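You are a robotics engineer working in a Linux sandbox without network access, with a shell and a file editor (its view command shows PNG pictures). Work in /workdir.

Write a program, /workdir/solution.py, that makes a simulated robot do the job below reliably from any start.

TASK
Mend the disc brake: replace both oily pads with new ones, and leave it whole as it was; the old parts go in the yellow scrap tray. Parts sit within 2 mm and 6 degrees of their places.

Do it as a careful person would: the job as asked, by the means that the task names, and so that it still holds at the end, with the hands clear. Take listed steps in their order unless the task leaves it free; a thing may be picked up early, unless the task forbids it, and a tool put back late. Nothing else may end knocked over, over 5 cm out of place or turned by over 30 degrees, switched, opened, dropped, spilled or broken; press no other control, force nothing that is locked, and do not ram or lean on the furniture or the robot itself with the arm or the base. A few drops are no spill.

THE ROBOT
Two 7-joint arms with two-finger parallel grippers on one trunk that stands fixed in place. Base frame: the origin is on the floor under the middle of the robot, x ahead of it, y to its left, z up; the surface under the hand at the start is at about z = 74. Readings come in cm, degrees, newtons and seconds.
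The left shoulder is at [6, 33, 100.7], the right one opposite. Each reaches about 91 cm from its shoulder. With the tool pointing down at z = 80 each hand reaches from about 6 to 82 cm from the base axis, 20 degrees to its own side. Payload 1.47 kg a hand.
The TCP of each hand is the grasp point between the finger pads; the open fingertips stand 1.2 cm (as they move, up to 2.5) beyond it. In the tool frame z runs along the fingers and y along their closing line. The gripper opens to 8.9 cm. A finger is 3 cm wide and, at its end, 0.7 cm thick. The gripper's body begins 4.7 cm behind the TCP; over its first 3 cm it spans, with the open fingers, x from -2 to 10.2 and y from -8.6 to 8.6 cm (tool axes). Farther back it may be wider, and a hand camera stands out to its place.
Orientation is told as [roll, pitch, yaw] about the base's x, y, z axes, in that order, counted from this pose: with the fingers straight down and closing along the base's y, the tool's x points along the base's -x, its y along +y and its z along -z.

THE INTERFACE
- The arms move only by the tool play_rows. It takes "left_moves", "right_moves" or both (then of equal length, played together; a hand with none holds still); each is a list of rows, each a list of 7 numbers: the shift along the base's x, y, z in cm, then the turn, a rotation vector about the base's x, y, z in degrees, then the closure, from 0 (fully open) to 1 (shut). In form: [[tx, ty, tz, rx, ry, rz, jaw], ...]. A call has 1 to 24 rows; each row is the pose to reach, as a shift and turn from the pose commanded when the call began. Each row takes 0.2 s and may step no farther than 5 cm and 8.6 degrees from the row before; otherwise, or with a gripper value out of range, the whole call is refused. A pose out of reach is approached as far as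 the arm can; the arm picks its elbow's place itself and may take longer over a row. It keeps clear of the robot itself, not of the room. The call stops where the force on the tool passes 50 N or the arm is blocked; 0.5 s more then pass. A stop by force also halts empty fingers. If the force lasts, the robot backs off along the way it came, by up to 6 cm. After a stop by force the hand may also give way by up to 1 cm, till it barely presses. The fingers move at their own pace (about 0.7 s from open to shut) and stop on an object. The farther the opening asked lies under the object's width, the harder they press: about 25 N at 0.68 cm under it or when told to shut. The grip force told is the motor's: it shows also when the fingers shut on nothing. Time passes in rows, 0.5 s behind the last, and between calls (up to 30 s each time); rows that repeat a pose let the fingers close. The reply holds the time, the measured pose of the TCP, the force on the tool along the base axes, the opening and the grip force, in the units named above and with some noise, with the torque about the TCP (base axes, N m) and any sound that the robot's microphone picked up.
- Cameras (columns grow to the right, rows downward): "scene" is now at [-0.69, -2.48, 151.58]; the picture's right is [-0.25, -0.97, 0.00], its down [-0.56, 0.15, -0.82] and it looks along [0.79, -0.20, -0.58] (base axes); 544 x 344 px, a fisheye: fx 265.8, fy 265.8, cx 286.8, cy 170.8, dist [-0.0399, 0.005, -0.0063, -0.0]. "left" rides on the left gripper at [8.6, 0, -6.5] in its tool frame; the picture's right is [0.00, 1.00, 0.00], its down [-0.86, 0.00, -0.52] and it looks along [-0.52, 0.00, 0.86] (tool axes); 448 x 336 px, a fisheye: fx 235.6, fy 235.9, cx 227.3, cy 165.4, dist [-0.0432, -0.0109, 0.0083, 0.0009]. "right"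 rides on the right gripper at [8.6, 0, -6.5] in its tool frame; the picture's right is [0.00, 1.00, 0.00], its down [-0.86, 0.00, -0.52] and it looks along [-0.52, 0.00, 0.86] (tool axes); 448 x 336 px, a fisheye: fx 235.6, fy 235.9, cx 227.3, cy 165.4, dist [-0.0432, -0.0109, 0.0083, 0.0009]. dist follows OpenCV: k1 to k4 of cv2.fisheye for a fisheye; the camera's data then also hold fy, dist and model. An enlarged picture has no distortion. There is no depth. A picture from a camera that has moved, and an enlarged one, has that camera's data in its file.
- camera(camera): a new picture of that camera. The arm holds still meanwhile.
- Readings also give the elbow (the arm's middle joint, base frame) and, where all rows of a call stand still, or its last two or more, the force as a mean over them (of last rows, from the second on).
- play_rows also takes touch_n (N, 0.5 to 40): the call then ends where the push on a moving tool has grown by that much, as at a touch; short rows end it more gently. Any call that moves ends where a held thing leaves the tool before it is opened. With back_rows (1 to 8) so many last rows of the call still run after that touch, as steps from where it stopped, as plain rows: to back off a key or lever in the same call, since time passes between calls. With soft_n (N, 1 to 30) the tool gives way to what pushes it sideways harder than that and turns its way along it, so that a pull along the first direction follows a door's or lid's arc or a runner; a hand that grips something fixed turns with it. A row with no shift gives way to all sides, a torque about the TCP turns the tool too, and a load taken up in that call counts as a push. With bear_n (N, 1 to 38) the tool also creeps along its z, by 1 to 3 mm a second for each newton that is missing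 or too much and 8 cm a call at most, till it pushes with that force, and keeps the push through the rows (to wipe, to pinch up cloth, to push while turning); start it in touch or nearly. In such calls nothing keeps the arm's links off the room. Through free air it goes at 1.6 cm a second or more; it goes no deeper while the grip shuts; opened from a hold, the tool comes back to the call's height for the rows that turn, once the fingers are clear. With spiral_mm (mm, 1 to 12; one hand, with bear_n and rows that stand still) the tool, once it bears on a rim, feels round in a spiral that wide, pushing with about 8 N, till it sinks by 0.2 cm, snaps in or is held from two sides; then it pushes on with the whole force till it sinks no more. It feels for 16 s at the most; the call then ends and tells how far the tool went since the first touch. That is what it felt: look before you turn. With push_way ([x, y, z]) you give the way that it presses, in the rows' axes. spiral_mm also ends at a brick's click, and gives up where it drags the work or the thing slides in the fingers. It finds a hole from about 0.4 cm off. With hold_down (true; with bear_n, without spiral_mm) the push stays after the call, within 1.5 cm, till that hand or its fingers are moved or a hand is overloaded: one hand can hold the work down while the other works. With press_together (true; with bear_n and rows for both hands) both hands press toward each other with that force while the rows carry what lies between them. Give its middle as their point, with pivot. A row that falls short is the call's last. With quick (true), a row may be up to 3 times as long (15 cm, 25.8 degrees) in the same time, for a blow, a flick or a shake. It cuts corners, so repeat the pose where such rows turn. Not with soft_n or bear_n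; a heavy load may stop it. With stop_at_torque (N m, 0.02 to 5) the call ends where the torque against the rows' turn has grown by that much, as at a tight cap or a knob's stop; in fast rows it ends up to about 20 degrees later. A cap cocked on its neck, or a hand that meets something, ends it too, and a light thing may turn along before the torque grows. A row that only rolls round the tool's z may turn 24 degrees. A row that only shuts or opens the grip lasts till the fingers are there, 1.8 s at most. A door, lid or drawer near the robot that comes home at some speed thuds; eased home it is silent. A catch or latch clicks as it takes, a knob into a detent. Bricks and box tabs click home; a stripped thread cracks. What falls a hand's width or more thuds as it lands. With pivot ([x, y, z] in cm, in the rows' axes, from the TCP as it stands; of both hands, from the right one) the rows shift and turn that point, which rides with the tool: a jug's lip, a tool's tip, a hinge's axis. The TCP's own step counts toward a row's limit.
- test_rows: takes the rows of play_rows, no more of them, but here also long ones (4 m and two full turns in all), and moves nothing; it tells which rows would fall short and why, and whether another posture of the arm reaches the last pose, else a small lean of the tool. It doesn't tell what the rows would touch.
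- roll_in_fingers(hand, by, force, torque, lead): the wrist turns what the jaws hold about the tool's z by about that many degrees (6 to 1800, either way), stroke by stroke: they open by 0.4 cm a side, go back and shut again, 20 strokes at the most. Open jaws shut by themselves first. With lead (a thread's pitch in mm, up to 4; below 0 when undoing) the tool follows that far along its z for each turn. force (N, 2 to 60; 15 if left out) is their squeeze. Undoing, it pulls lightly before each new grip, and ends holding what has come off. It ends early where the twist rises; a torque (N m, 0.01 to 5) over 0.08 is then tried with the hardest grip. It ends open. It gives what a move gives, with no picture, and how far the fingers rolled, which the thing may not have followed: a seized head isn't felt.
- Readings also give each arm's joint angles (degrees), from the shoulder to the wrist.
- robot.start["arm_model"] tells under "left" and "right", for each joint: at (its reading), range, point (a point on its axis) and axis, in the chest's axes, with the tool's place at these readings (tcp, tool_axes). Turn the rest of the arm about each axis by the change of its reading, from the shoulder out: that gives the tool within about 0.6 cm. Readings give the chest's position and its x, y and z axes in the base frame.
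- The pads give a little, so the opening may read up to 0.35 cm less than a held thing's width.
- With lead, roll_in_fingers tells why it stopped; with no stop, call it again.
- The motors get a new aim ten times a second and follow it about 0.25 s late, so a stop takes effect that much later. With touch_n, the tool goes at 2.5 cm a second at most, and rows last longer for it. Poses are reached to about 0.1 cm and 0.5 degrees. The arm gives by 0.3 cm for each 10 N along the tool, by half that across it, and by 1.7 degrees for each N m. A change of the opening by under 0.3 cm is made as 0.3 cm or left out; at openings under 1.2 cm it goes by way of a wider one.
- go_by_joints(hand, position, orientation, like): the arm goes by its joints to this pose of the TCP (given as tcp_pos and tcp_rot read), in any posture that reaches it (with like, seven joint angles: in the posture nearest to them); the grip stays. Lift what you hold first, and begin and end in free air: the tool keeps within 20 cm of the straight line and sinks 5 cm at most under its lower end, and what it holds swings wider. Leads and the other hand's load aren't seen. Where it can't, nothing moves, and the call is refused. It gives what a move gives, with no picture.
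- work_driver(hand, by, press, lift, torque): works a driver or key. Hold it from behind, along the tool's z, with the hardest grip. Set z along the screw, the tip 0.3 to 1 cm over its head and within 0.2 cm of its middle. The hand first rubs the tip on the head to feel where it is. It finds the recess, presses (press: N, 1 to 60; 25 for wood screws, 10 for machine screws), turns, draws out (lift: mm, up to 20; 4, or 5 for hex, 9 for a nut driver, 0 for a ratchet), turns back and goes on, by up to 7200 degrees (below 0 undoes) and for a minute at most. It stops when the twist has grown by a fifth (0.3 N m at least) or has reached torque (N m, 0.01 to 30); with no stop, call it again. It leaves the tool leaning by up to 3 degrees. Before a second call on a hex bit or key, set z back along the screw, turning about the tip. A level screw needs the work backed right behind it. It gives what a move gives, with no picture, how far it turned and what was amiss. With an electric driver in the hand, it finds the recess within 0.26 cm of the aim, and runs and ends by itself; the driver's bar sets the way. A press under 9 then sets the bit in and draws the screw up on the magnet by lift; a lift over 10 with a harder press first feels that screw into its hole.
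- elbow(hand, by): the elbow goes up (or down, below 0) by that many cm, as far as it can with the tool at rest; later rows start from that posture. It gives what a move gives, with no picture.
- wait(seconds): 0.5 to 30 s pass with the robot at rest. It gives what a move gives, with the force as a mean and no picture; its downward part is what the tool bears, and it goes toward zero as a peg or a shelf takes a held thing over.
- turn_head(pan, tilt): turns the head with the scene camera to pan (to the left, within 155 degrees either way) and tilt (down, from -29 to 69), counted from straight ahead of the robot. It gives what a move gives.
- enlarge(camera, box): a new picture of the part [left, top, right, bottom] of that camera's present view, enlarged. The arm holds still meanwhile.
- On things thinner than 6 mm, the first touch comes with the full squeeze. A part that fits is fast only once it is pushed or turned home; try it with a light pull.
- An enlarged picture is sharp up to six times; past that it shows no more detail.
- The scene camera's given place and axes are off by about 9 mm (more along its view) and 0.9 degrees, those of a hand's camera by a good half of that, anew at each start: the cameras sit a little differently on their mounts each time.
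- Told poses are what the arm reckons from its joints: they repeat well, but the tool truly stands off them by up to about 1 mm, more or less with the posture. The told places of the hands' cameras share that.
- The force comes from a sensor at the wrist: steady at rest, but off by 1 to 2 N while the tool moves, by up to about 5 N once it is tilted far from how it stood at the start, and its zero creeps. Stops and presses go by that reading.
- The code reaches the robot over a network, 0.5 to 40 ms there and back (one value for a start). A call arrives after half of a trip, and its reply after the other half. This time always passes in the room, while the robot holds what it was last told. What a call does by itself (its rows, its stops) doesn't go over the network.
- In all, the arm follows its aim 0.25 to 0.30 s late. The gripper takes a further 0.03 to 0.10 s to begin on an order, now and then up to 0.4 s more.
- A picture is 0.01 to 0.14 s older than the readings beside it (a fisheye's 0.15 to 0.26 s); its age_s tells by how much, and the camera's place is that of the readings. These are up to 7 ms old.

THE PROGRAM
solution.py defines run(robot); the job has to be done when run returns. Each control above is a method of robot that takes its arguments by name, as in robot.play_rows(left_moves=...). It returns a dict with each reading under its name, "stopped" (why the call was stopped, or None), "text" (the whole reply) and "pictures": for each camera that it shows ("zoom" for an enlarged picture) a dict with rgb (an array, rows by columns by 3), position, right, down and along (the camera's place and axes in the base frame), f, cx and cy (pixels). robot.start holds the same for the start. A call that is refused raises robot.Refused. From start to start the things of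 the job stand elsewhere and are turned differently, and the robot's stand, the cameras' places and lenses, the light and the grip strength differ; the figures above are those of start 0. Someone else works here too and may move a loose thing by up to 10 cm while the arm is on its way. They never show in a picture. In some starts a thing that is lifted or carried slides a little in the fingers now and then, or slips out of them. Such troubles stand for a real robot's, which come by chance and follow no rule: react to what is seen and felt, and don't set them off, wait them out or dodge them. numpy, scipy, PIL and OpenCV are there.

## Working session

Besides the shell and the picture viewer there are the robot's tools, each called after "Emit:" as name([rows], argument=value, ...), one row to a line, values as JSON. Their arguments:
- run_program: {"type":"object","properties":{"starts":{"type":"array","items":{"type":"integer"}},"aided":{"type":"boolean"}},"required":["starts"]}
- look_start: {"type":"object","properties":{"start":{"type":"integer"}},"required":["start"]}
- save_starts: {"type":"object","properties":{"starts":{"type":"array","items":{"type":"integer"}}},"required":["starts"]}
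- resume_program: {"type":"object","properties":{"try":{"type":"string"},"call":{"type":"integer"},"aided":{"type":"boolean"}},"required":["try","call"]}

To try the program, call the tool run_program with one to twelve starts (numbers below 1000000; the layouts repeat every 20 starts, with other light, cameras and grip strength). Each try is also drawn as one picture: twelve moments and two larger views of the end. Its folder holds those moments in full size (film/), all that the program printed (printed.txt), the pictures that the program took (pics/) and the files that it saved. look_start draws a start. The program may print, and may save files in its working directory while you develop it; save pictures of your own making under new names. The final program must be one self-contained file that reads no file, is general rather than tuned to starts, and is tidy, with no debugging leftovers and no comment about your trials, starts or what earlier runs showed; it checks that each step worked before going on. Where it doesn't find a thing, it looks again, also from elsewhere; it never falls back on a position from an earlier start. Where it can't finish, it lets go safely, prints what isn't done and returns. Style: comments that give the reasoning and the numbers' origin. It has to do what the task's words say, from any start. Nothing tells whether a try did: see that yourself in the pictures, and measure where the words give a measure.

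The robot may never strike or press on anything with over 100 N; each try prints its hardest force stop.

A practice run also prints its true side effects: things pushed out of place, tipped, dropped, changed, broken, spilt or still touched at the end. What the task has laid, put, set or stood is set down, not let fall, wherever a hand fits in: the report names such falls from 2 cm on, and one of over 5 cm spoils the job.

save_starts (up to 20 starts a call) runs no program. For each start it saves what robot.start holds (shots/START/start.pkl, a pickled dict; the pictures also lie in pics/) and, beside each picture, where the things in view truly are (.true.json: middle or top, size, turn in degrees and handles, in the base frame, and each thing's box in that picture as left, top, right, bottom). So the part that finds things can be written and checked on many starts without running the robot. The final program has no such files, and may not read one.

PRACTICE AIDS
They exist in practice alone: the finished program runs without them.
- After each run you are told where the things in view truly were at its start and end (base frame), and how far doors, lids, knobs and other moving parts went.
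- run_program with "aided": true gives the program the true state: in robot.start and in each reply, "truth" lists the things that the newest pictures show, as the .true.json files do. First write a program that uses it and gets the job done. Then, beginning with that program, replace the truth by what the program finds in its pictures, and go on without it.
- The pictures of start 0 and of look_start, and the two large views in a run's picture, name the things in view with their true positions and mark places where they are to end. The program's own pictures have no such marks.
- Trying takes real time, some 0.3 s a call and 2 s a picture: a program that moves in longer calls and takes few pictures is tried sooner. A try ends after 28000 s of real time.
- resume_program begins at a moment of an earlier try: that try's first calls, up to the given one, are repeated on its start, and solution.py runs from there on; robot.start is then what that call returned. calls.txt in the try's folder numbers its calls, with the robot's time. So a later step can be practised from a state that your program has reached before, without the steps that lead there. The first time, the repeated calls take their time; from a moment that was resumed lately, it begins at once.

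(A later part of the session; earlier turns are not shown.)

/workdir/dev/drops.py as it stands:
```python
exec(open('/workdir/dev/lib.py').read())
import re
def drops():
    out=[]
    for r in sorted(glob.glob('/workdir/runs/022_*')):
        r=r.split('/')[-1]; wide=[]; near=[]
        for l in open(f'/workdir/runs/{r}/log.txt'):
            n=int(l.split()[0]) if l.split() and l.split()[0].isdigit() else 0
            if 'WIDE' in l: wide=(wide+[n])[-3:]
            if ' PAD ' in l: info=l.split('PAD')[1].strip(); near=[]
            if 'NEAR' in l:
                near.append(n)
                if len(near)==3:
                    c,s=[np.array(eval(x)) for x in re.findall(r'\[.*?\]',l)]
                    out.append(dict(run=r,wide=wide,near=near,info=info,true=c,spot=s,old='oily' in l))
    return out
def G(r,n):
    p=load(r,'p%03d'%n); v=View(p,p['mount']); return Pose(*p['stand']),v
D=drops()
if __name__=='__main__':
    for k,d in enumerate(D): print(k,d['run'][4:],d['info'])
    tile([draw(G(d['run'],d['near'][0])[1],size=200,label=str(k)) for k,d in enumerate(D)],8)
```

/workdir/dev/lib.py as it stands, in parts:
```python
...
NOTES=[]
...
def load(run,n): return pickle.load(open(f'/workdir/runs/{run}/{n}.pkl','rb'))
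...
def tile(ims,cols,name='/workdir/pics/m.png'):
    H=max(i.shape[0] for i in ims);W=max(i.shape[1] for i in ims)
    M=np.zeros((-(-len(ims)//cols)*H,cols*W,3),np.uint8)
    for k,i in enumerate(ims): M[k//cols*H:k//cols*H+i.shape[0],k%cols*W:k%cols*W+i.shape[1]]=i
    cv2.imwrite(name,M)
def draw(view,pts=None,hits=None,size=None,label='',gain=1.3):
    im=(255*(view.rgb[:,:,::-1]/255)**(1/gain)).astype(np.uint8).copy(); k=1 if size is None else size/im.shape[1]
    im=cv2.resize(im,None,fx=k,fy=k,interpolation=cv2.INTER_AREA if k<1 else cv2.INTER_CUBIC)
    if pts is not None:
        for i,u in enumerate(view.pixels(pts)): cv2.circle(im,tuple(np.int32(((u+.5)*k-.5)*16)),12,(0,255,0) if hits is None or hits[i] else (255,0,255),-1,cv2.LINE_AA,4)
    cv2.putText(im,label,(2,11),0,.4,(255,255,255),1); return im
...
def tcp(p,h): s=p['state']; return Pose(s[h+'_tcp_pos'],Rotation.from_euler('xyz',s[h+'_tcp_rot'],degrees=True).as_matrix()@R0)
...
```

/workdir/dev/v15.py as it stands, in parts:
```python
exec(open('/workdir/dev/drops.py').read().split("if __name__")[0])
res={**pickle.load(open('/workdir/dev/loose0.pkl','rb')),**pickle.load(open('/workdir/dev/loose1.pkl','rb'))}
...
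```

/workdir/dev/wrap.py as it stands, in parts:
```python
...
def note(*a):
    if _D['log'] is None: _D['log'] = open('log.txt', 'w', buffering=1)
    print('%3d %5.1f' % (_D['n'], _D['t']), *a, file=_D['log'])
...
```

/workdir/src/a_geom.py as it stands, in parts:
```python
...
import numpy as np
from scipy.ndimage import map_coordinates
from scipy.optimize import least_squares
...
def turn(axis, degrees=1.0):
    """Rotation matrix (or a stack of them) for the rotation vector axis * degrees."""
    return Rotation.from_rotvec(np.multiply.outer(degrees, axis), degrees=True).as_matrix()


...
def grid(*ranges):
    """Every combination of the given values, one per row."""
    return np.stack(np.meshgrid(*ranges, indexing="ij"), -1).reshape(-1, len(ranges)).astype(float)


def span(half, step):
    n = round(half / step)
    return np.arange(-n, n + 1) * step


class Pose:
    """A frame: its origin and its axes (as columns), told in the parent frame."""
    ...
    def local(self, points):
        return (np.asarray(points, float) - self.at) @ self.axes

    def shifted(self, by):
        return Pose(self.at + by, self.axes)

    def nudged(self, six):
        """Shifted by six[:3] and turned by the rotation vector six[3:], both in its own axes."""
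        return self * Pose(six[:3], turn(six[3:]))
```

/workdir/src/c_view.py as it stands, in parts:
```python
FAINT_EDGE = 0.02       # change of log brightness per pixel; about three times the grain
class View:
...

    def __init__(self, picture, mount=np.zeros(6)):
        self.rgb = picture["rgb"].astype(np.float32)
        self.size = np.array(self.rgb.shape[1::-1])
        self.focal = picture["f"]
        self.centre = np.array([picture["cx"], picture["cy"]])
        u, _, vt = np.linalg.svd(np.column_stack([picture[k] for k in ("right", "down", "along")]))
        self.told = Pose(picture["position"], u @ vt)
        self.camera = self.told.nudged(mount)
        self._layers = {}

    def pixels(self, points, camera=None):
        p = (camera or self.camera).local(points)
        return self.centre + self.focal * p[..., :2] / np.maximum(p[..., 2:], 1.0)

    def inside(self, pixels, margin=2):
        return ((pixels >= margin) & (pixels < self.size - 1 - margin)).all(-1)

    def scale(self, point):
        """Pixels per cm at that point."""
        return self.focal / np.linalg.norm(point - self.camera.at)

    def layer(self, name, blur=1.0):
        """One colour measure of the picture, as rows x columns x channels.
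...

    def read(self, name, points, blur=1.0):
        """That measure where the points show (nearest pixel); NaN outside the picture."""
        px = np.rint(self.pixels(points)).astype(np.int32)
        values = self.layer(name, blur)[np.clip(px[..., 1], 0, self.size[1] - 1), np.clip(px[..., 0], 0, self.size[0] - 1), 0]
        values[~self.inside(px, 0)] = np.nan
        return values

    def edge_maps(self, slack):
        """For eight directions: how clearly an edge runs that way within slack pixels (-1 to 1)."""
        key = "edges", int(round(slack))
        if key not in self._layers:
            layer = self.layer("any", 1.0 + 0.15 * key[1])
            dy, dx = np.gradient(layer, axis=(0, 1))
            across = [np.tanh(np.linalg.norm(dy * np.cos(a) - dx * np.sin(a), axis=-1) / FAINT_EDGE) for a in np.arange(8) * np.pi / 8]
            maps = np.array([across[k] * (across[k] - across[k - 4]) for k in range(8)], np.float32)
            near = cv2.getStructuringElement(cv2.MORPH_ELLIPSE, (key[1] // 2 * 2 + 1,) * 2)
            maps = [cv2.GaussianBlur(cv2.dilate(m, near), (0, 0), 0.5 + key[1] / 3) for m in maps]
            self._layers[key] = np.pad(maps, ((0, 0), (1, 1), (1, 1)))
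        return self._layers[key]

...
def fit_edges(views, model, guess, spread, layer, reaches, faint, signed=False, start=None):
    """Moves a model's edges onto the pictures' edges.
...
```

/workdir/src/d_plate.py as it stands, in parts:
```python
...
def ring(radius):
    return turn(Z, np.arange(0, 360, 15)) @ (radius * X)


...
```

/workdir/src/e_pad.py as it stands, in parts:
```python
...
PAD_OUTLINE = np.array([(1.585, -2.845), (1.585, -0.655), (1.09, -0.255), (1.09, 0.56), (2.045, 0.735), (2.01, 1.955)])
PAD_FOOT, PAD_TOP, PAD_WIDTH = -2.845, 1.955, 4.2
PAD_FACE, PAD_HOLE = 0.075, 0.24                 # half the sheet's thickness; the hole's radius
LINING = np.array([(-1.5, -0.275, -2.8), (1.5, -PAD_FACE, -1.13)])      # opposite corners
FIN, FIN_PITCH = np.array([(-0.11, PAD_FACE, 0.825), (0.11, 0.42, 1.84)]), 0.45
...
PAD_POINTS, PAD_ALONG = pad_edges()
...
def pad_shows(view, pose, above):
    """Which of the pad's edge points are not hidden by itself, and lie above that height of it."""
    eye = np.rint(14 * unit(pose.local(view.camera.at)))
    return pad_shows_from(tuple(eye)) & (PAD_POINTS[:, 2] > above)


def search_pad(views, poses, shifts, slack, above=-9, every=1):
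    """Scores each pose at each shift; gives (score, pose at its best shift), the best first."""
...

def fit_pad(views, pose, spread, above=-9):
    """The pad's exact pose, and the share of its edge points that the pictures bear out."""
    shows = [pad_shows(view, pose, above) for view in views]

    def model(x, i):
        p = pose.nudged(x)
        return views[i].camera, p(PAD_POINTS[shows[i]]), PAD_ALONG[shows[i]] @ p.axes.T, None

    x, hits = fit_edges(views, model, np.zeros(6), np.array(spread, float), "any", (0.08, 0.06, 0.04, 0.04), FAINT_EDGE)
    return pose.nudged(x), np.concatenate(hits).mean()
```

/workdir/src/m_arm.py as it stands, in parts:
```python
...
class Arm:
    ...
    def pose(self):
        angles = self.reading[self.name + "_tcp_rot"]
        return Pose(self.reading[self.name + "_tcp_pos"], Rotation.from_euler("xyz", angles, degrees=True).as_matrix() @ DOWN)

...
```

```bash
cd /workdir && cat > dev/v16.py <<'EOF'
exec(open('/workdir/dev/drops.py').read().split("if __name__")[0])
import warnings; warnings.simplefilter('ignore')
from scipy.ndimage import maximum_filter
COL={'new':[((.2,-.43,-.14),(.6,.16,.08)),((-.37,.47,.32),(.3,.16,.1))],'oily':[((-1.35,.13,.09),(.4,.2,.1)),((-1.6,-.35,-.1),(.4,.15,.08))]}
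def mask(view,kind,wood):
    c=view.layer('any',1.5)-wood
    return np.max([np.exp(-(((c-m)/s)**2).sum(-1)**2/2) for m,s in COL[kind]],0).astype(np.float32)
ims=[]
for k,d in enumerate(D):
    S=G(d['run'],d['wide'][0])[0]; views=[G(d['run'],n)[1] for n in d['wide']]
    wood=np.nanmedian([[v.read(n,S(ring(9.0)-Z),2) for n in ('bright','warm','red')] for v in views],axis=(0,2))
    kind='oily' if d['old'] else 'new'
    xs,ys,zs=span(12,.5),span(28,.5),np.arange(-1,9,1.)
    vox=grid(xs,ys,zs); val=[]
    for v in views:
        v._layers['m',1.0]=cv2.GaussianBlur(mask(v,kind,wood),(0,0),.9*v.scale(S.at))[...,None]
        val.append(v.read('m',S(vox)))
    val=np.array(val); sc=(np.nansum(val,0)/np.maximum(2,(~np.isnan(val)).sum(0))).reshape(len(xs),len(ys),len(zs))
    sc[(vox[:,2].reshape(sc.shape)>1)&(np.hypot(vox[:,0],vox[:,1]).reshape(sc.shape)>6)]=0
    pk=np.flatnonzero((sc==maximum_filter(sc,(11,11,21)))&(sc>.2)); pk=sorted(pk,key=lambda i:-sc.flat[i])
    t=S.local(d['true'])
    print(k,kind,t.round(1),'|',' '.join(('*' if np.linalg.norm((vox[i]-t)[:2])<2 else '')+'%s%.2f'%(vox[i].tolist(),sc.flat[i]) for i in pk[:5]))
    if k in (1,2,13,39): 
        ims+=[draw(views[0],size=400),cv2.resize(np.uint8(255*np.dstack([mask(views[0],kind,wood)]*3)),(400,400))]
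tile(ims,4)
EOF
python3 dev/v16.py | sed 's/\.0\b//g; s/, /,/g'
```

```text
0 oily [ 0.3 -8.5 -0.7] | *[0.5,-9.5,-1]0.72 [-8.5,21.5,0]0.43 [6,21.5,0]0.40 [0,17,-1]0.36 [0,0.5,7]0.28
1 oily [-0.4 -3.1  2.6] | [0.5,-9.5,-1]0.67 *[0,-2.5,3]0.48 [-9.5,18,-1]0.39 [-9,17,0]0.39 [4.5,16,1]0.39
2 new [-0.1  6.6 -0. ] | *[0,5.5,1]0.70 [12,16,1]0.58 [12,7.5,1]0.51 [12,-11.5,1]0.32
3 new [-0.2 19.  -0. ] | [0.5,5.5,0]0.90 *[0,20,-1]0.67 [12,17.5,1]0.60 [12,8.5,1]0.52 [12,-4.5,1]0.47
4 oily [ -0.5 -16.   -0.3] | *[0,-16.5,-1]0.82 [-5,17,0]0.44 [5,17,0]0.39 [0,16,1]0.34 [8,23,1]0.34
5 oily [ 4.4 -4.2  0.5] | [-1.5,-15,0]0.66 *[5,-3.5,0]0.60 [-6,14,0]0.43 [4,12.5,1]0.40 [-10,21,-1]0.36
6 new [ 0.   6.3 -0. ] | *[0,5.5,1]0.63 [12,-13.5,1]0.46
7 new [-0.1 19.2 -0. ] | [0,5.5,1]0.62 *[0,19.5,1]0.58 [12,-6,1]0.30 [12,-11,1]0.25 [-4,0,4]0.20
8 oily [  7.5 -11.8  -0.8] | *[7,-12.5,-1]0.85 [-6,20.5,0]0.39 [-4,16,1]0.39 [6,17,0]0.36 [9,23.5,-1]0.36
9 oily [-5.  -4.9  0.4] | [7,-12,-1]0.71 *[-6,-4.5,0]0.51 [10.5,12,-1]0.28 [-0.5,11.5,0]0.27 [7.5,16,-1]0.27
10 new [-4.1  9.7 -0.8] | *[-3.5,9.5,-1]0.76 [12,-12,1]0.42 [12,0.5,1]0.32
11 new [ 1.  20.1 -0.2] | [-3.5,9.5,-1]0.86 *[1.5,21,-1]0.64 [12,-5,1]0.35 [12,-10.5,1]0.22
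12 oily [  0.  -10.4   0.7] | *[0,-11,1]0.86 [-7.5,23.5,-1]0.46 [7,18.5,0]0.46 [7.5,19.5,-1]0.46 [0,11.5,-1]0.35
13 oily [-0.6 -3.3  2.4] | [0,-10.5,0]0.88 *[-0.5,-3,3]0.58 [7,16,1]0.43 [-8.5,17.5,0]0.41 [-8,16.5,1]0.41
14 new [-0.1  6.6 -0.1] | [12,-11.5,1]0.77 *[0,5.5,1]0.67
15 new [-0.4 21.3 -0.8] | [0,5.5,0]0.85 *[-0.5,22,0]0.72 [-3.5,0,4]0.21
16 oily [  0.1 -10.4   0.7] | *[0.5,-11,1]0.90 [5.5,18.5,0]0.35 [-6,16.5,1]0.34 [0,11.5,-1]0.28 [0,0.5,7]0.27
17 oily [-0.2 -3.3  2.5] | [0.5,-11,1]0.87 *[0,-3,3]0.51 [6,17,1]0.39 [-8.5,16.5,1]0.34 [1,5.5,6]0.31
18 new [-6.7  9.6 -0.7] | *[-6.5,9.5,-1]0.76 [12,21.5,1]0.64 [12,13,1]0.54 [12,-11.5,1]0.27
19 new [ 0.6 20.6 -0.7] | [12,23.5,1]0.73 *[1,21.5,-1]0.58 [12,14,1]0.57 [-7,9.5,-1]0.57
20 oily [-0.2 -8.6 -0.8] | *[0,-7,1]0.66 [-6.5,23.5,-1]0.46 [-6,22.5,0]0.46 [8,23,0]0.43 [8.5,24,-1]0.43
21 oily [-0.8 -3.5  2.4] | [0,-7.5,-1]0.59 [7,17.5,1]0.46 [0,11.5,-1]0.45 [-7,18,-1]0.43 [-6.5,17,0]0.43
22 new [-6.2  9.6 -0.8] | *[-7,10,-1]0.78 [12,-12.5,1]0.48
23 new [-0.1 20.5 -0.8] | [-7,10,-1]0.83 *[-0.5,21.5,0]0.69 [12,-10.5,1]0.22
24 oily [ 6.5 -8.7 -0.6] | *[6.5,-8,-1]0.64 [2,16,1]0.46 [-6,16.5,1]0.44 [0.5,11,1]0.35 [8,15,-1]0.28
25 oily [-0.9 -2.9  2.7] | [6.5,-8,-1]0.68 [0.5,11,1]0.50 *[-1,-2.5,3]0.47 [-7.5,13.5,1]0.42 [-2,3.5,8]0.36
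26 new [-0.2  6.6  0.1] | [12,16.5,1]0.66 *[0,5.5,1]0.65
27 new [-0.5 19.5  0.1] | [12,20,1]0.83 [0,5.5,1]0.83 *[-0.5,20,0]0.68
28 oily [-0.6 -9.1  0.3] | *[-0.5,-9.5,0]0.89 [-5.5,21.5,1]0.41 [6.5,21,1]0.36 [7,22,0]0.36 [0,0.5,7]0.27
29 oily [10.5 -0.9 -1.2] | [-0.5,-9,-1]0.73 *[11,-1.5,-1]0.54 [6,17,1]0.33 [6.5,18,0]0.33 [-6.5,18,0]0.27
30 new [-6.9  8.9 -0.7] | *[-7,9,-1]0.81 [12,-13.5,0]0.54 [12,-17.5,1]0.43
31 new [-0.1 20.2 -0.7] | [-7.5,9,-1]0.85 *[0,21,0]0.71 [12,-5.5,1]0.42 [12,-9.5,1]0.27 [-4,0,4]0.22
32 oily [-0.3 -9.9  1. ] | *[-0.5,-10,0]0.91 [0,6,8]0.34 [5.5,17.5,-1]0.33 [-5,15.5,1]0.29 [1,10.5,1]0.28
33 oily [-0.4 -3.   2.8] | [-0.5,-10,0]0.87 *[-0.5,-2.5,3]0.46 [0,12,-1]0.32 [4.5,12,1]0.31 [1.5,5.5,7]0.28
34 new [-3.5  9.2 -0.5] | *[-4.5,9.5,-1]0.80 [12,17,1]0.74 [12,10,1]0.61
35 new [-0.4 19.3  0.2] | [12,20.5,1]0.88 [-4.5,9.5,-1]0.86 *[-0.5,20,0]0.69 [12,11.5,1]0.65 [12,-5.5,1]0.25
36 oily [ -6.9 -10.2  -0.7] | *[-7,-10.5,0]0.43 [0,16.5,0]0.39 [6.5,20.5,1]0.38 [7,21.5,0]0.38 [0,11,0]0.32
37 oily [-0.7 -3.3  2.5] | [-6.5,-9,0]0.56 *[-0.5,-3,3]0.49 [0.5,10.5,1]0.41 [5,15.5,1]0.37 [0,19,-1]0.37
38 new [-6.7  9.3 -0.7] | [12,0,1]0.90 *[-6.5,9.5,-1]0.82 [12,17,1]0.70 [11.5,-12.5,0]0.65 [6,0,8]0.21
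39 new [-9.  17.6  1.4] | [12,2,1]0.92 [12,16.5,1]0.75 [-6,10,-1]0.56 [6,0,8]0.21
```

View /workdir/pics/m.png

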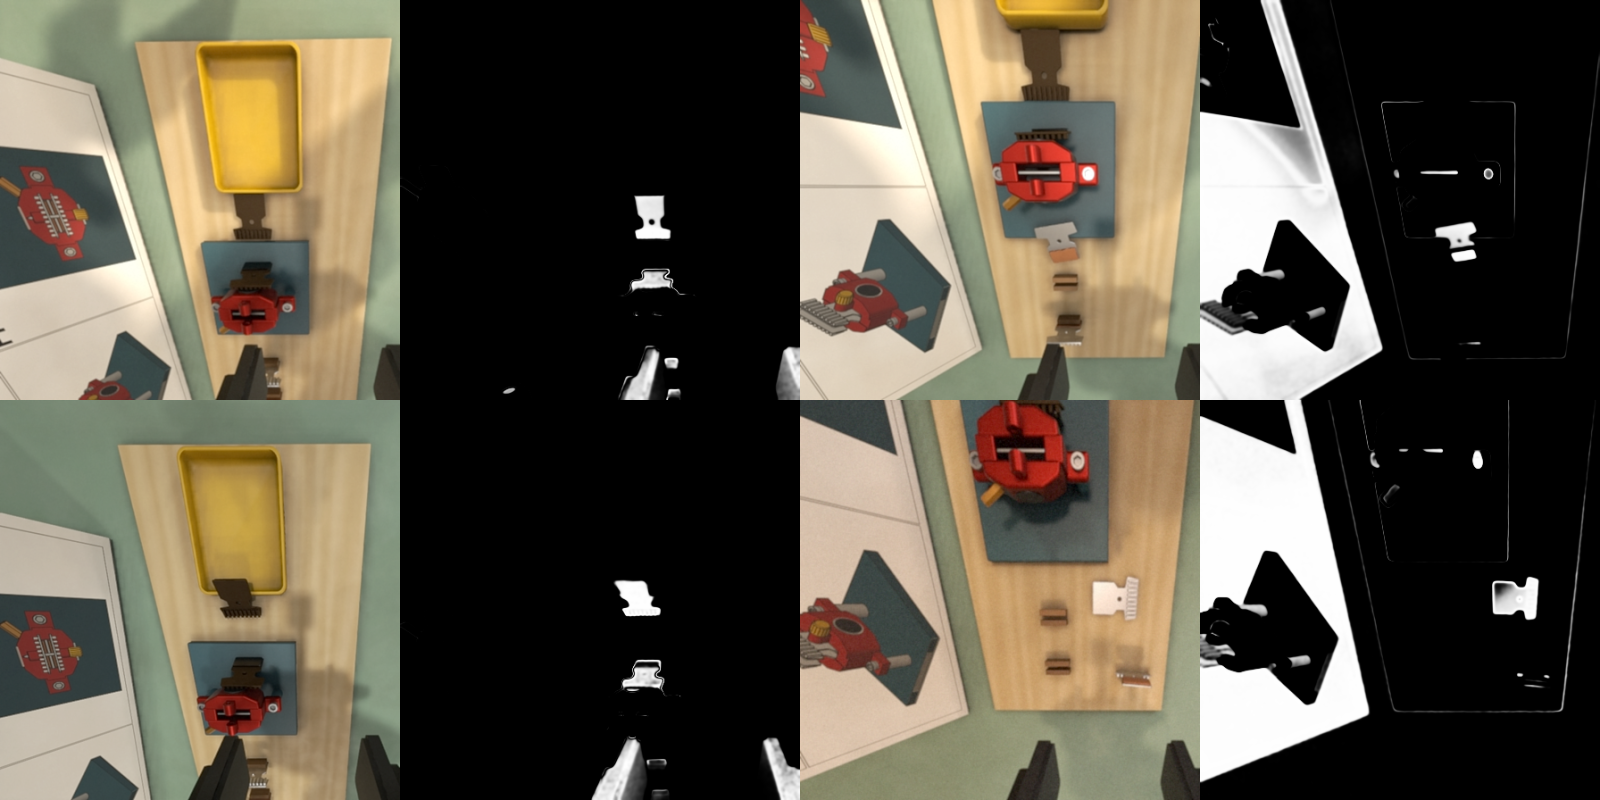

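```bash
cd /workdir && python3 - <<'EOF'
s=open('src/e_pad.py').read()
a=s.index('def fit_pad')
s=s[:a]+'''def fit_pad(views, pose, spread, above=-9):
    """The pad's exact pose, and the share of its edge points that the pictures bear out."""
    shows = [pad_shows(view, pose, above) for view in views]

    def model(x, i):
        # x: the pad (6) and, with several views, how far the arm stood off its told place in each (3)
        p = pose.nudged(x[:6])
        camera = views[i].camera.shifted(x[6 + 3 * i:9 + 3 * i] if len(views) > 1 else 0)
        return camera, p(PAD_POINTS[shows[i]]), PAD_ALONG[shows[i]] @ p.axes.T, None

    spread = np.r_[spread, [0.04] * 3 * len(views) * (len(views) > 1)]
    x, hits = fit_edges(views, model, np.zeros(len(spread)), spread, "any", (0.08, 0.06, 0.04, 0.04), FAINT_EDGE)
    return pose.nudged(x[:6]), np.concatenate(hits).mean()
'''
s=s.replace("PAD_FOOT, PAD_TOP, PAD_WIDTH = -2.845, 1.955, 4.2\n","PAD_FOOT, PAD_TOP, PAD_WIDTH = -2.845, 1.955, 4.2\nPAD_MIDDLE, PAD_HEAD = -0.45 * Z, 1.35 * Z\n")
open('src/e_pad.py','w').write(s)
s=open('src/c_view.py').read()
a=s.index('    def read(self'); b=s.index('    def edge_maps')
s=s[:a]+'''    def pick(self, image, points):
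        """The image's values where the points show (nearest pixel); NaN outside the picture."""
        px = np.rint(self.pixels(points)).astype(np.int32)
        values = image[np.clip(px[..., 1], 0, self.size[1] - 1), np.clip(px[..., 0], 0, self.size[0] - 1)]
        values[~self.inside(px, 0)] = np.nan
        return values

    def read(self, name, points, blur=1.0):
        return self.pick(self.layer(name, blur)[..., 0], points)

'''+s[b:]
s=s.replace('''    def __init__(self, picture, mount=np.zeros(6)):
''','''    def __init__(self, picture, mount=np.zeros(6)):
''')
open('src/c_view.py','w').write(s)
s=open('src/a_geom.py').read()
s=s.replace("from scipy.ndimage import map_coordinates","from scipy.ndimage import map_coordinates, maximum_filter")
open('src/a_geom.py','w').write(s)
EOF
cat > src/h_loose.py <<'EOF'
# (brightness, warmth, redness) of a pad's sheet and of its lining, less those of the board's wood, and their scatter.
PAD_COLOURS = {"new": [((0.2, -0.43, -0.14), (0.6, 0.16, 0.08)), ((-0.37, 0.47, 0.32), (0.3, 0.16, 0.1))],
               "oily": [((-1.35, 0.13, 0.09), (0.45, 0.2, 0.1)), ((-1.6, -0.35, -0.1), (0.45, 0.15, 0.08))]}


def pad_coloured(view, kind, wood):
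    """A picture that is 1 where the colour is that of such a pad."""
    colour = view.layer("any", 1.5) - wood
    return np.max([np.exp(-(((colour - mean) / scatter) ** 2).sum(-1) ** 2 / 2) for mean, scatter in PAD_COLOURS[kind]], 0)


def find_loose_spots(views, stand, kind, wood):
    """Places where the views agree on a pad-sized patch of a pad's colour, the clearest first."""
    ranges = span(16, 0.5), span(32, 0.5), np.arange(-1, 9)
    cells = grid(*ranges)
    seen = []
    for view in views:
        mask, cm = pad_coloured(view, kind, wood), view.scale(stand.at)
        patches = cv2.GaussianBlur(mask, (0, 0), 0.9 * cm) - cv2.GaussianBlur(mask, (0, 0), 3 * cm)      # the leaflet is too large
        patches[max(0, int(view.finger_row)):] = np.nan                                                 # the fingers are dark, too
        seen.append(view.pick(patches, stand(cells)))
    count = np.isfinite(seen).sum(0)
    borne = (cells[:, 2] < 2) | (np.hypot(*cells.T[:2]) < 6)          # only the caliper can hold a pad higher up
    score = (np.nansum(seen, 0) / np.maximum(count, 2) * borne).reshape([len(r) for r in ranges])
    peaks = np.flatnonzero((score == maximum_filter(score, (9, 9, 21))) & (score > 0.13))
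    note('loose spots', [(cells[k].tolist(), round(float(score.flat[k]), 2)) for k in sorted(peaks, key=lambda k: -score.flat[k])])  #dev
    return [stand(cells[k]) for k in sorted(peaks, key=lambda k: -score.flat[k])]


def find_loose_pad(views, spot):
    """A pad in any attitude with its middle within 2 cm of the spot, and how well it fits.

    It lies or leans on an edge that runs across it, so the first search keeps that direction level."""
    poses = [Pose(spot, turn(Z, yaw) @ turn(X, tip)) * Pose(-PAD_MIDDLE) for yaw, tip in grid(*[np.arange(0, 360, 15)] * 2)]
    found = search_pad(views, poses, grid(span(1.8, 0.3), span(1.8, 0.3), span(1, 1)), 0.25, every=3)
    finer = [search_pad(views, [rough.nudged(np.r_[0, 0, 0, spin]) for spin in grid(*[span(7, 7)] * 3)],
                        grid(span(0.3, 0.1), span(0.3, 0.1), span(0.6, 0.3)), 0.1, every=2)[0] for _, rough in found[:24]]
    spread = [0.3, 0.3, 0.3, 6, 6, 6]
    fits = [fit_pad(views, fit_pad(views, pose, spread)[0], spread) for _, pose in sorted(finer, key=lambda f: -f[0])[:6]]
    note('loose fits', [round(float(f[1]), 2) for f in fits])  #dev
    return max(fits, key=lambda f: f[1])
EOF
cat > dev/v14.py <<'EOF'
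exec(open('/workdir/dev/drops.py').read().split("if __name__")[0])
import warnings; warnings.simplefilter('ignore')
res={}
for k in range(int(sys.argv[1]),len(D),int(sys.argv[2])):
    d=D[k]; S=G(d['run'],d['near'][0])[0]; views=[G(d['run'],n)[1] for n in d['near']]; wide=[G(d['run'],n)[1] for n in d['wide']]
    for v in wide: v.finger_row=v.pixels(tcp(load(d['run'],'p%03d'%d['wide'][wide.index(v)]),'left')([2.2,0,2.6]))[1]
    wood=np.nanmedian([v.pick(v.layer('any',2),S(ring(9.0)-Z)) for v in wide],axis=(0,1))
    spots=find_loose_spots(wide,S,'oily' if d['old'] else 'new',wood)
    dist=[np.linalg.norm((s-d['true'])[:2]) for s in spots]; i=int(np.argmin(dist)) if spots else -1
    sp=NOTES[-1][12:]
    spot=spots[i] if spots and dist[i]<2.5 else d['true']+[.7,-.7,.4]
    t=time.time(); P,a=find_loose_pad(views,spot)
    print(k,'rank',i,'of',len(spots),(spot-d['true']).round(1) if spots and dist[i]<2.5 else 'MISS',re.findall(r'0\.\d+\)',sp)[:5],'| %.2f'%a,(P([0,.07,-.445])-d['true']).round(2),'tilt %.0f'%np.degrees(np.arccos(P.axes[2,2])),d['info'].split(']')[1].split()[0],NOTES[-1][11:],'%.0fs'%(time.time()-t),flush=True)
    res[k]=(P.at,P.axes,a)
pickle.dump(res,open('/workdir/dev/loose%s.pkl'%sys.argv[1],'wb'))
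EOF
export OMP_NUM_THREADS=1; (timeout 570 python3 dev/v14.py 0 2 > /tmp/a0.txt 2>&1 & timeout 570 python3 dev/v14.py 1 2 > /tmp/a1.txt 2>&1; wait); cat /tmp/a0.txt /tmp/a1.txt | sed "s/[')]//g; s/, / /g; s/0\././g; s/  */ /g"
```

```text
0 rank 0 of 2 [ .2 -1. -.3] [.56 .25] | .79 [ .13 -.01 -.05] tilt 94 95 [.47 .34 .79 .79 .65 .35] 12s
2 rank 0 of 5 [ .1 -1.1 1. ] [.52 .5 .47 .36 .27] | .55 [ .16 -.04 -.12] tilt 64 65 [.55 .55 .53 .53 .54 .53] 10s
4 rank 0 of 2 [ .5 -.5 -.7] [.58 .17] | .82 [-.07 .14 .08] tilt 94 95 [.76 .81 .82 .76 .77 .76] 9s
6 rank 0 of 5 [-. -.8 1. ] [.46 .43 .41 .37 .35] | .60 [-.12 .1 -.21] tilt 64 65 [.59 .58 .59 .6 .48 .43] 9s
8 rank 0 of 2 [-1. -.2 .8] [.6 .27] | .77 [-.03 -.05 -.11] tilt 86 85 [.76 .76 .75 .75 .75 .77] 8s
10 rank 0 of 4 [ .6 -.2 -.2] [.57 .46 .44 .38] | .84 [.06 .04 .18] tilt 96 95 [.83 .84 .84 .84 .83 .72] 9s
12 rank 0 of 3 [-. -.6 .3] [.61 .18 .17] | .58 [-.14 .06 .07] tilt 136 136 [.58 .42 .38 .43 .52 .33] 9s
14 rank 0 of 5 [ .1 -1.1 1.1] [.5 .45 .39 .39 .36] | .58 [-.15 -.08 -.14] tilt 64 65 [.58 .58 .58 .35 .56 .44] 9s
16 rank 0 of 3 [ .4 -.6 .3] [.62 .22 .17] | .67 [ .23 -.04 .08] tilt 136 136 [.54 .54 .67 .44 .51 .45] 9s
18 rank 0 of 5 [ .7 -.1 -.3] [.55 .46 .43 .39 .36] | .86 [ .14 -.04 .15] tilt 96 95 [.86 .86 .86 .86 .82 .86] 9s
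20 rank 0 of 2 [ .2 -.9 -.2] [.5 .49] | .77 [-.08 .14 .03] tilt 95 95 [.44 .38 .77 .77 .61 .67] 8s
22 rank 0 of 5 [-.8 .4 -.2] [.58 .45 .44 .4 .38] | .86 [-.11 .1 .13] tilt 95 95 [.85 .85 .86 .85 .85 .81] 8s
24 rank 0 of 2 [-.5 1.2 .6] [.52 .13] | .72 [-.1 -.07 -.29] tilt 87 85 [.28 .21 .72 .72 .72 .72] 8s
26 rank 0 of 6 [ .2 -1.1 .9] [.48 .45 .41 .36 .32] | .60 [-.1 -.12 -.32] tilt 64 65 [.58 .55 .6 .58 .43 .42] 8s
28 rank 0 of 2 [ .1 -.4 -.3] [.63 .23] | .79 [-.12 .14 .06] tilt 121 121 [.42 .79 .78 .72 .57 .5] 9s
30 rank 0 of 6 [-.1 .1 -.3] [.59 .45 .41 .37 .34] | .86 [-.1 .14 .13] tilt 95 95 [.86 .85 .85 .85 .85 .75] 9s
32 rank 0 of 3 [-.2 -.1 -1. ] [.65 .22 .19] | .68 [-.13 -.03 -.32] tilt 137 136 [.54 .53 .65 .68 .36 .39] 9s
34 rank 0 of 6 [-1. .4 -.5] [.59 .52 .48 .4 .39] | .83 [-.13 -.05 . ] tilt 96 95 [.83 .82 .83 .82 .72 .72] 9s
36 rank 0 of 2 [ .4 1.2 -.3] [.33 .21] | .76 [-.03 .13 -.2 ] tilt 85 85 [.75 .75 .76 .76 .75 .62] 8s
38 rank 0 of 8 [ .7 .2 -.3] [.6 .47 .43 .4 .36] | .83 [-.08 .12 .12] tilt 96 95 [.83 .83 .82 .74 .74 .74] 8s
1 rank 1 of 2 [.4 .6 .4] [.54 .38] | .67 [ .15 . -.2 ] tilt 11 11 [.35 .41 .36 .31 .38 .67] 14s
3 rank 1 of 9 [ .2 1. -1. ] [.61 .5 .46 .45 .43] | .68 [.16 .03 .03] tilt 107 107 [.68 .68 .59 .67 .42 .38] 10s
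5 rank 1 of 2 [.6 .7 .5] [.5 .5] | .80 [-.05 .12 -.37] tilt 85 85 [.8 .8 .8 .8 .78 .78] 9s
7 rank 0 of 8 [.1 .8 . ] [.5 .43 .42 .41 .38] | .71 [-.03 .11 .06] tilt 106 105 [.71 .71 .7 .69 .51 .44] 9s
9 rank 1 of 2 [-1. .4 -.4] [.54 .42] | .86 [.04 .09 .08] tilt 100 99 [.86 .86 .86 .73 .86 .73] 8s
11 rank 1 of 10 [ .5 .9 -.8] [.6 .47 .45 .41 .41] | .66 [ .1 .03 -.02] tilt 105 104 [.64 .64 .66 .62 .3 .33] 8s
13 rank 1 of 2 [.1 .3 .6] [.66 .46] | .74 [-.22 -.06 .02] tilt 19 20 [.74 .74 .35 .39 .27 .49] 9s
15 rank 0 of 8 [-.1 1.2 -.2] [.59 .56 .43 .42 .33] | .80 [-.11 .07 -.2 ] tilt 84 85 [.77 .78 .78 .78 .4 .8] 8s
17 rank 1 of 2 [.2 .3 .5] [.64 .4] | .52 [.55 1.61 1.18] tilt 127 15 [.44 .48 .52 .45 .46 .52] 9s
19 rank 0 of 9 [ .4 .9 -.3] [.58 .49 .47 .39 .37] | .76 [ .11 -.03 -.32] tilt 85 85 [.76 .76 .75 .75 .7 .7] 9s
21 rank 1 of 2 [-.2 .5 -.4] [.45 .29] | .75 [-.14 .15 -.06] tilt 19 20 [.41 .37 .75 .38 .38 .36] 9s
23 rank 0 of 8 [-.4 1.5 -.2] [.58 .56 .46 .42 .41] | .79 [-.1 .18 -.33] tilt 86 85 [.79 .76 .76 .76 .75 .76] 8s
25 rank 1 of 2 [-.1 .4 .3] [.54 .39] | .43 [-.01 .11 .83] tilt 156 9 [.41 .37 .43 .32 .36 .35] 9s
27 rank 1 of 8 [ . .5 -.1] [.57 .51 .45 .43 .43] | .74 [-.1 -.05 -.01] tilt 107 106 [.73 .74 .74 .54 .46 .46] 8s
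29 rank 1 of 2 [ .5 -.6 .2] [.57 .47] | .80 [-.13 .09 -.07] tilt 96 95 [.8 .8 .8 .8 .63 .63] 9s
31 rank 0 of 7 [.1 .8 .7] [.58 .57 .45 .44 .32] | .76 [-.12 .11 -.12] tilt 83 85 [.76 .75 .75 .75 .73 .74] 9s
33 rank 1 of 2 [-.1 .5 .2] [.66 .37] | .44 [.43 2.09 .45] tilt 151 11 [.37 .32 .44 .39 .43 .37] 9s
35 rank 1 of 9 [-.1 .7 -.2] [.58 .53 .48 .46 .46] | .69 [-.09 -.05 -.09] tilt 106 106 [.69 .69 .69 .5 .4 .51] 9s
37 rank 1 of 2 [.2 .3 .5] [.46 .4] | .49 [-.24 1.66 .56] tilt 164 14 [.49 .44 .4 .42 .47 .47] 9s
39 rank 3 of 8 MISS [.48 .47 .46 .37 .34] | .70 [-.08 .21 -.1 ] tilt 180 180 [.7 .6 .38 .42 .54 .45] 8s
```

```bash
cd /workdir; ls; wc -l src/*.py; cat dev/build.py; cat dev/wrap.py
```

```text
dev
pics
runs
shots
solution.py
src
start0
   58 src/a_geom.py
  126 src/c_view.py
   97 src/d_plate.py
   85 src/e_pad.py
   42 src/f_pin.py
   31 src/g_spots.py
   41 src/h_loose.py
  151 src/m_arm.py
  454 src/p_job.py
 1085 total
import glob,sys,re
mode=sys.argv[1] if len(sys.argv)>1 else 'dev'
s='\n\n'.join(open(f).read() for f in sorted(glob.glob('/workdir/src/*.py')))
if mode=='final': s=''.join(l for l in s.splitlines(True) if not l.rstrip().endswith('#dev'))
else:
    s+=open('/workdir/dev/wrap.py').read()
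    for f in sys.argv[2:]: s+=open(f).read()
compile(s,'solution.py','exec'); open('/workdir/solution.py','w').write(s); print(mode,len(s.splitlines()),'lines')


# ---------------------------------------------------------------- dev harness
import pickle, traceback, time as _time
np.set_printoptions(suppress=True, linewidth=200, precision=2)
_D = dict(n=0, t=0, truth=[], log=None)
def note(*a):
    if _D['log'] is None: _D['log'] = open('log.txt', 'w', buffering=1)
    print('%3d %5.1f' % (_D['n'], _D['t']), *a, file=_D['log'])
def _things(name): return [t for t in _D['truth'] if t['name'] in name]
def check_stand(arm):
    c = _things(('brake caliper',))
    if c:
        arm.err = (arm.stand.at - c[0]['centre'] + [0, 0, 2.85])
        note('   stand err', arm.name, arm.err, 'yaw %.1f (%.0f)' % (np.degrees(np.arctan2(arm.stand.axes[1, 0], arm.stand.axes[0, 0])), c[0]['yaw']), c[0]['centre'])
def check_pad(arm, pad):
    c = _things(('oily pad', 'new silver pad')); m = pad([0, .07, -.445])
    if c:
        t = min(c, key=lambda t: np.linalg.norm(t['centre'] - m)); note('   pad err', m - t['centre'], 'rel', m - t['centre'] - arm.err, t['name'], t['tilt'], t['yaw'])
def check_pin(arm, pin):
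    c = _things(('pad pin',))
    if c: note('   pin err', pin([0, 1.785, 0]) - (np.array(c[0]['centre']) - _things(('brake caliper',))[0]['centre'] + [0, 0, 2.85]), c[0]['tilt'], c[0]['yaw'])
class _Robot:
    def __init__(self, robot): self._r = robot; self.start = robot.start; self.Refused = robot.Refused; self.state = dict(robot.start); _D['states'] = open('states.pkl', 'wb'); pickle.dump(dict(robot.start), open('start.pkl', 'wb'))
    def __getattr__(self, name):
        def call(**kw):
            r = getattr(self._r, name)(**kw); _D['n'] += 1; _D['t'] = r.get('time_s', _D['t']); self.state.update(r)
            if 'truth' in r: _D['truth'] = r['truth']
            ex = [x for x in r['text'].split('\n') if x.startswith('heard') or 'out of reach' in x]
            if r['stopped'] or ex: note('   !', name, (r['stopped'] or '')[:150], ex)
            if name == 'enlarge':
                z = dict(r['pictures']['zoom']); z.update(hand=kw['camera'], truth=r.get('truth', []), state={k: v for k, v in self.state.items() if k.startswith(('left_', 'right_'))})
                arm = [a for a in _D['job'].arms if a.name == kw['camera']]
                if arm: z.update(mount=arm[0].mount, stand=arm[0].stand and (arm[0].stand.at, arm[0].stand.axes))
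                pickle.dump(z, open('p%03d.pkl' % _D['n'], 'wb'))
            j = _D['job']; pk = lambda d: {k: (('P', v.at, v.axes) if isinstance(v, Pose) else v) for k, v in d.items() if k not in ('robot', 'arms', 'pad_arm', 'pin_arm', 'reading', 'lens')}
            pickle.dump((_D['n'], pk(vars(j)), [pk(vars(a)) for a in j.arms]), _D['states']); _D['states'].flush()
            return r
        return call
_init = Job.__init__
def _init2(self, robot): _D['job'] = self; _init(self, robot)
Job.__init__ = _init2
_run = run
def run(robot):
    t = _time.process_time(); _run(_Robot(robot)); note('end; cpu %.0f' % (_time.process_time() - t))

def resume(robot, run, n):
    first = pickle.load(open(f'/workdir/runs/{run}/start.pkl', 'rb')); now = robot.start
    R = _Robot(robot); R.start = first; pickle.dump(first, open('start.pkl', 'wb')); job = Job(R); _D['n'] = n; _D['truth'] = now.get('truth', [])
    f = open(f'/workdir/runs/{run}/states.pkl', 'rb')
    while True:
        k, js, arms = pickle.load(f)
        if k == n: break
    up = lambda d: {k: (Pose(v[1], v[2]) if isinstance(v, tuple) and v[0] == 'P' else v) for k, v in d.items()}
    vars(job).update(up(js))
    for a, d in zip(job.arms, arms): vars(a).update(up(d)); a.reading = {**first, **now}; a.err = getattr(a, 'err', np.zeros(3))
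    return job
```

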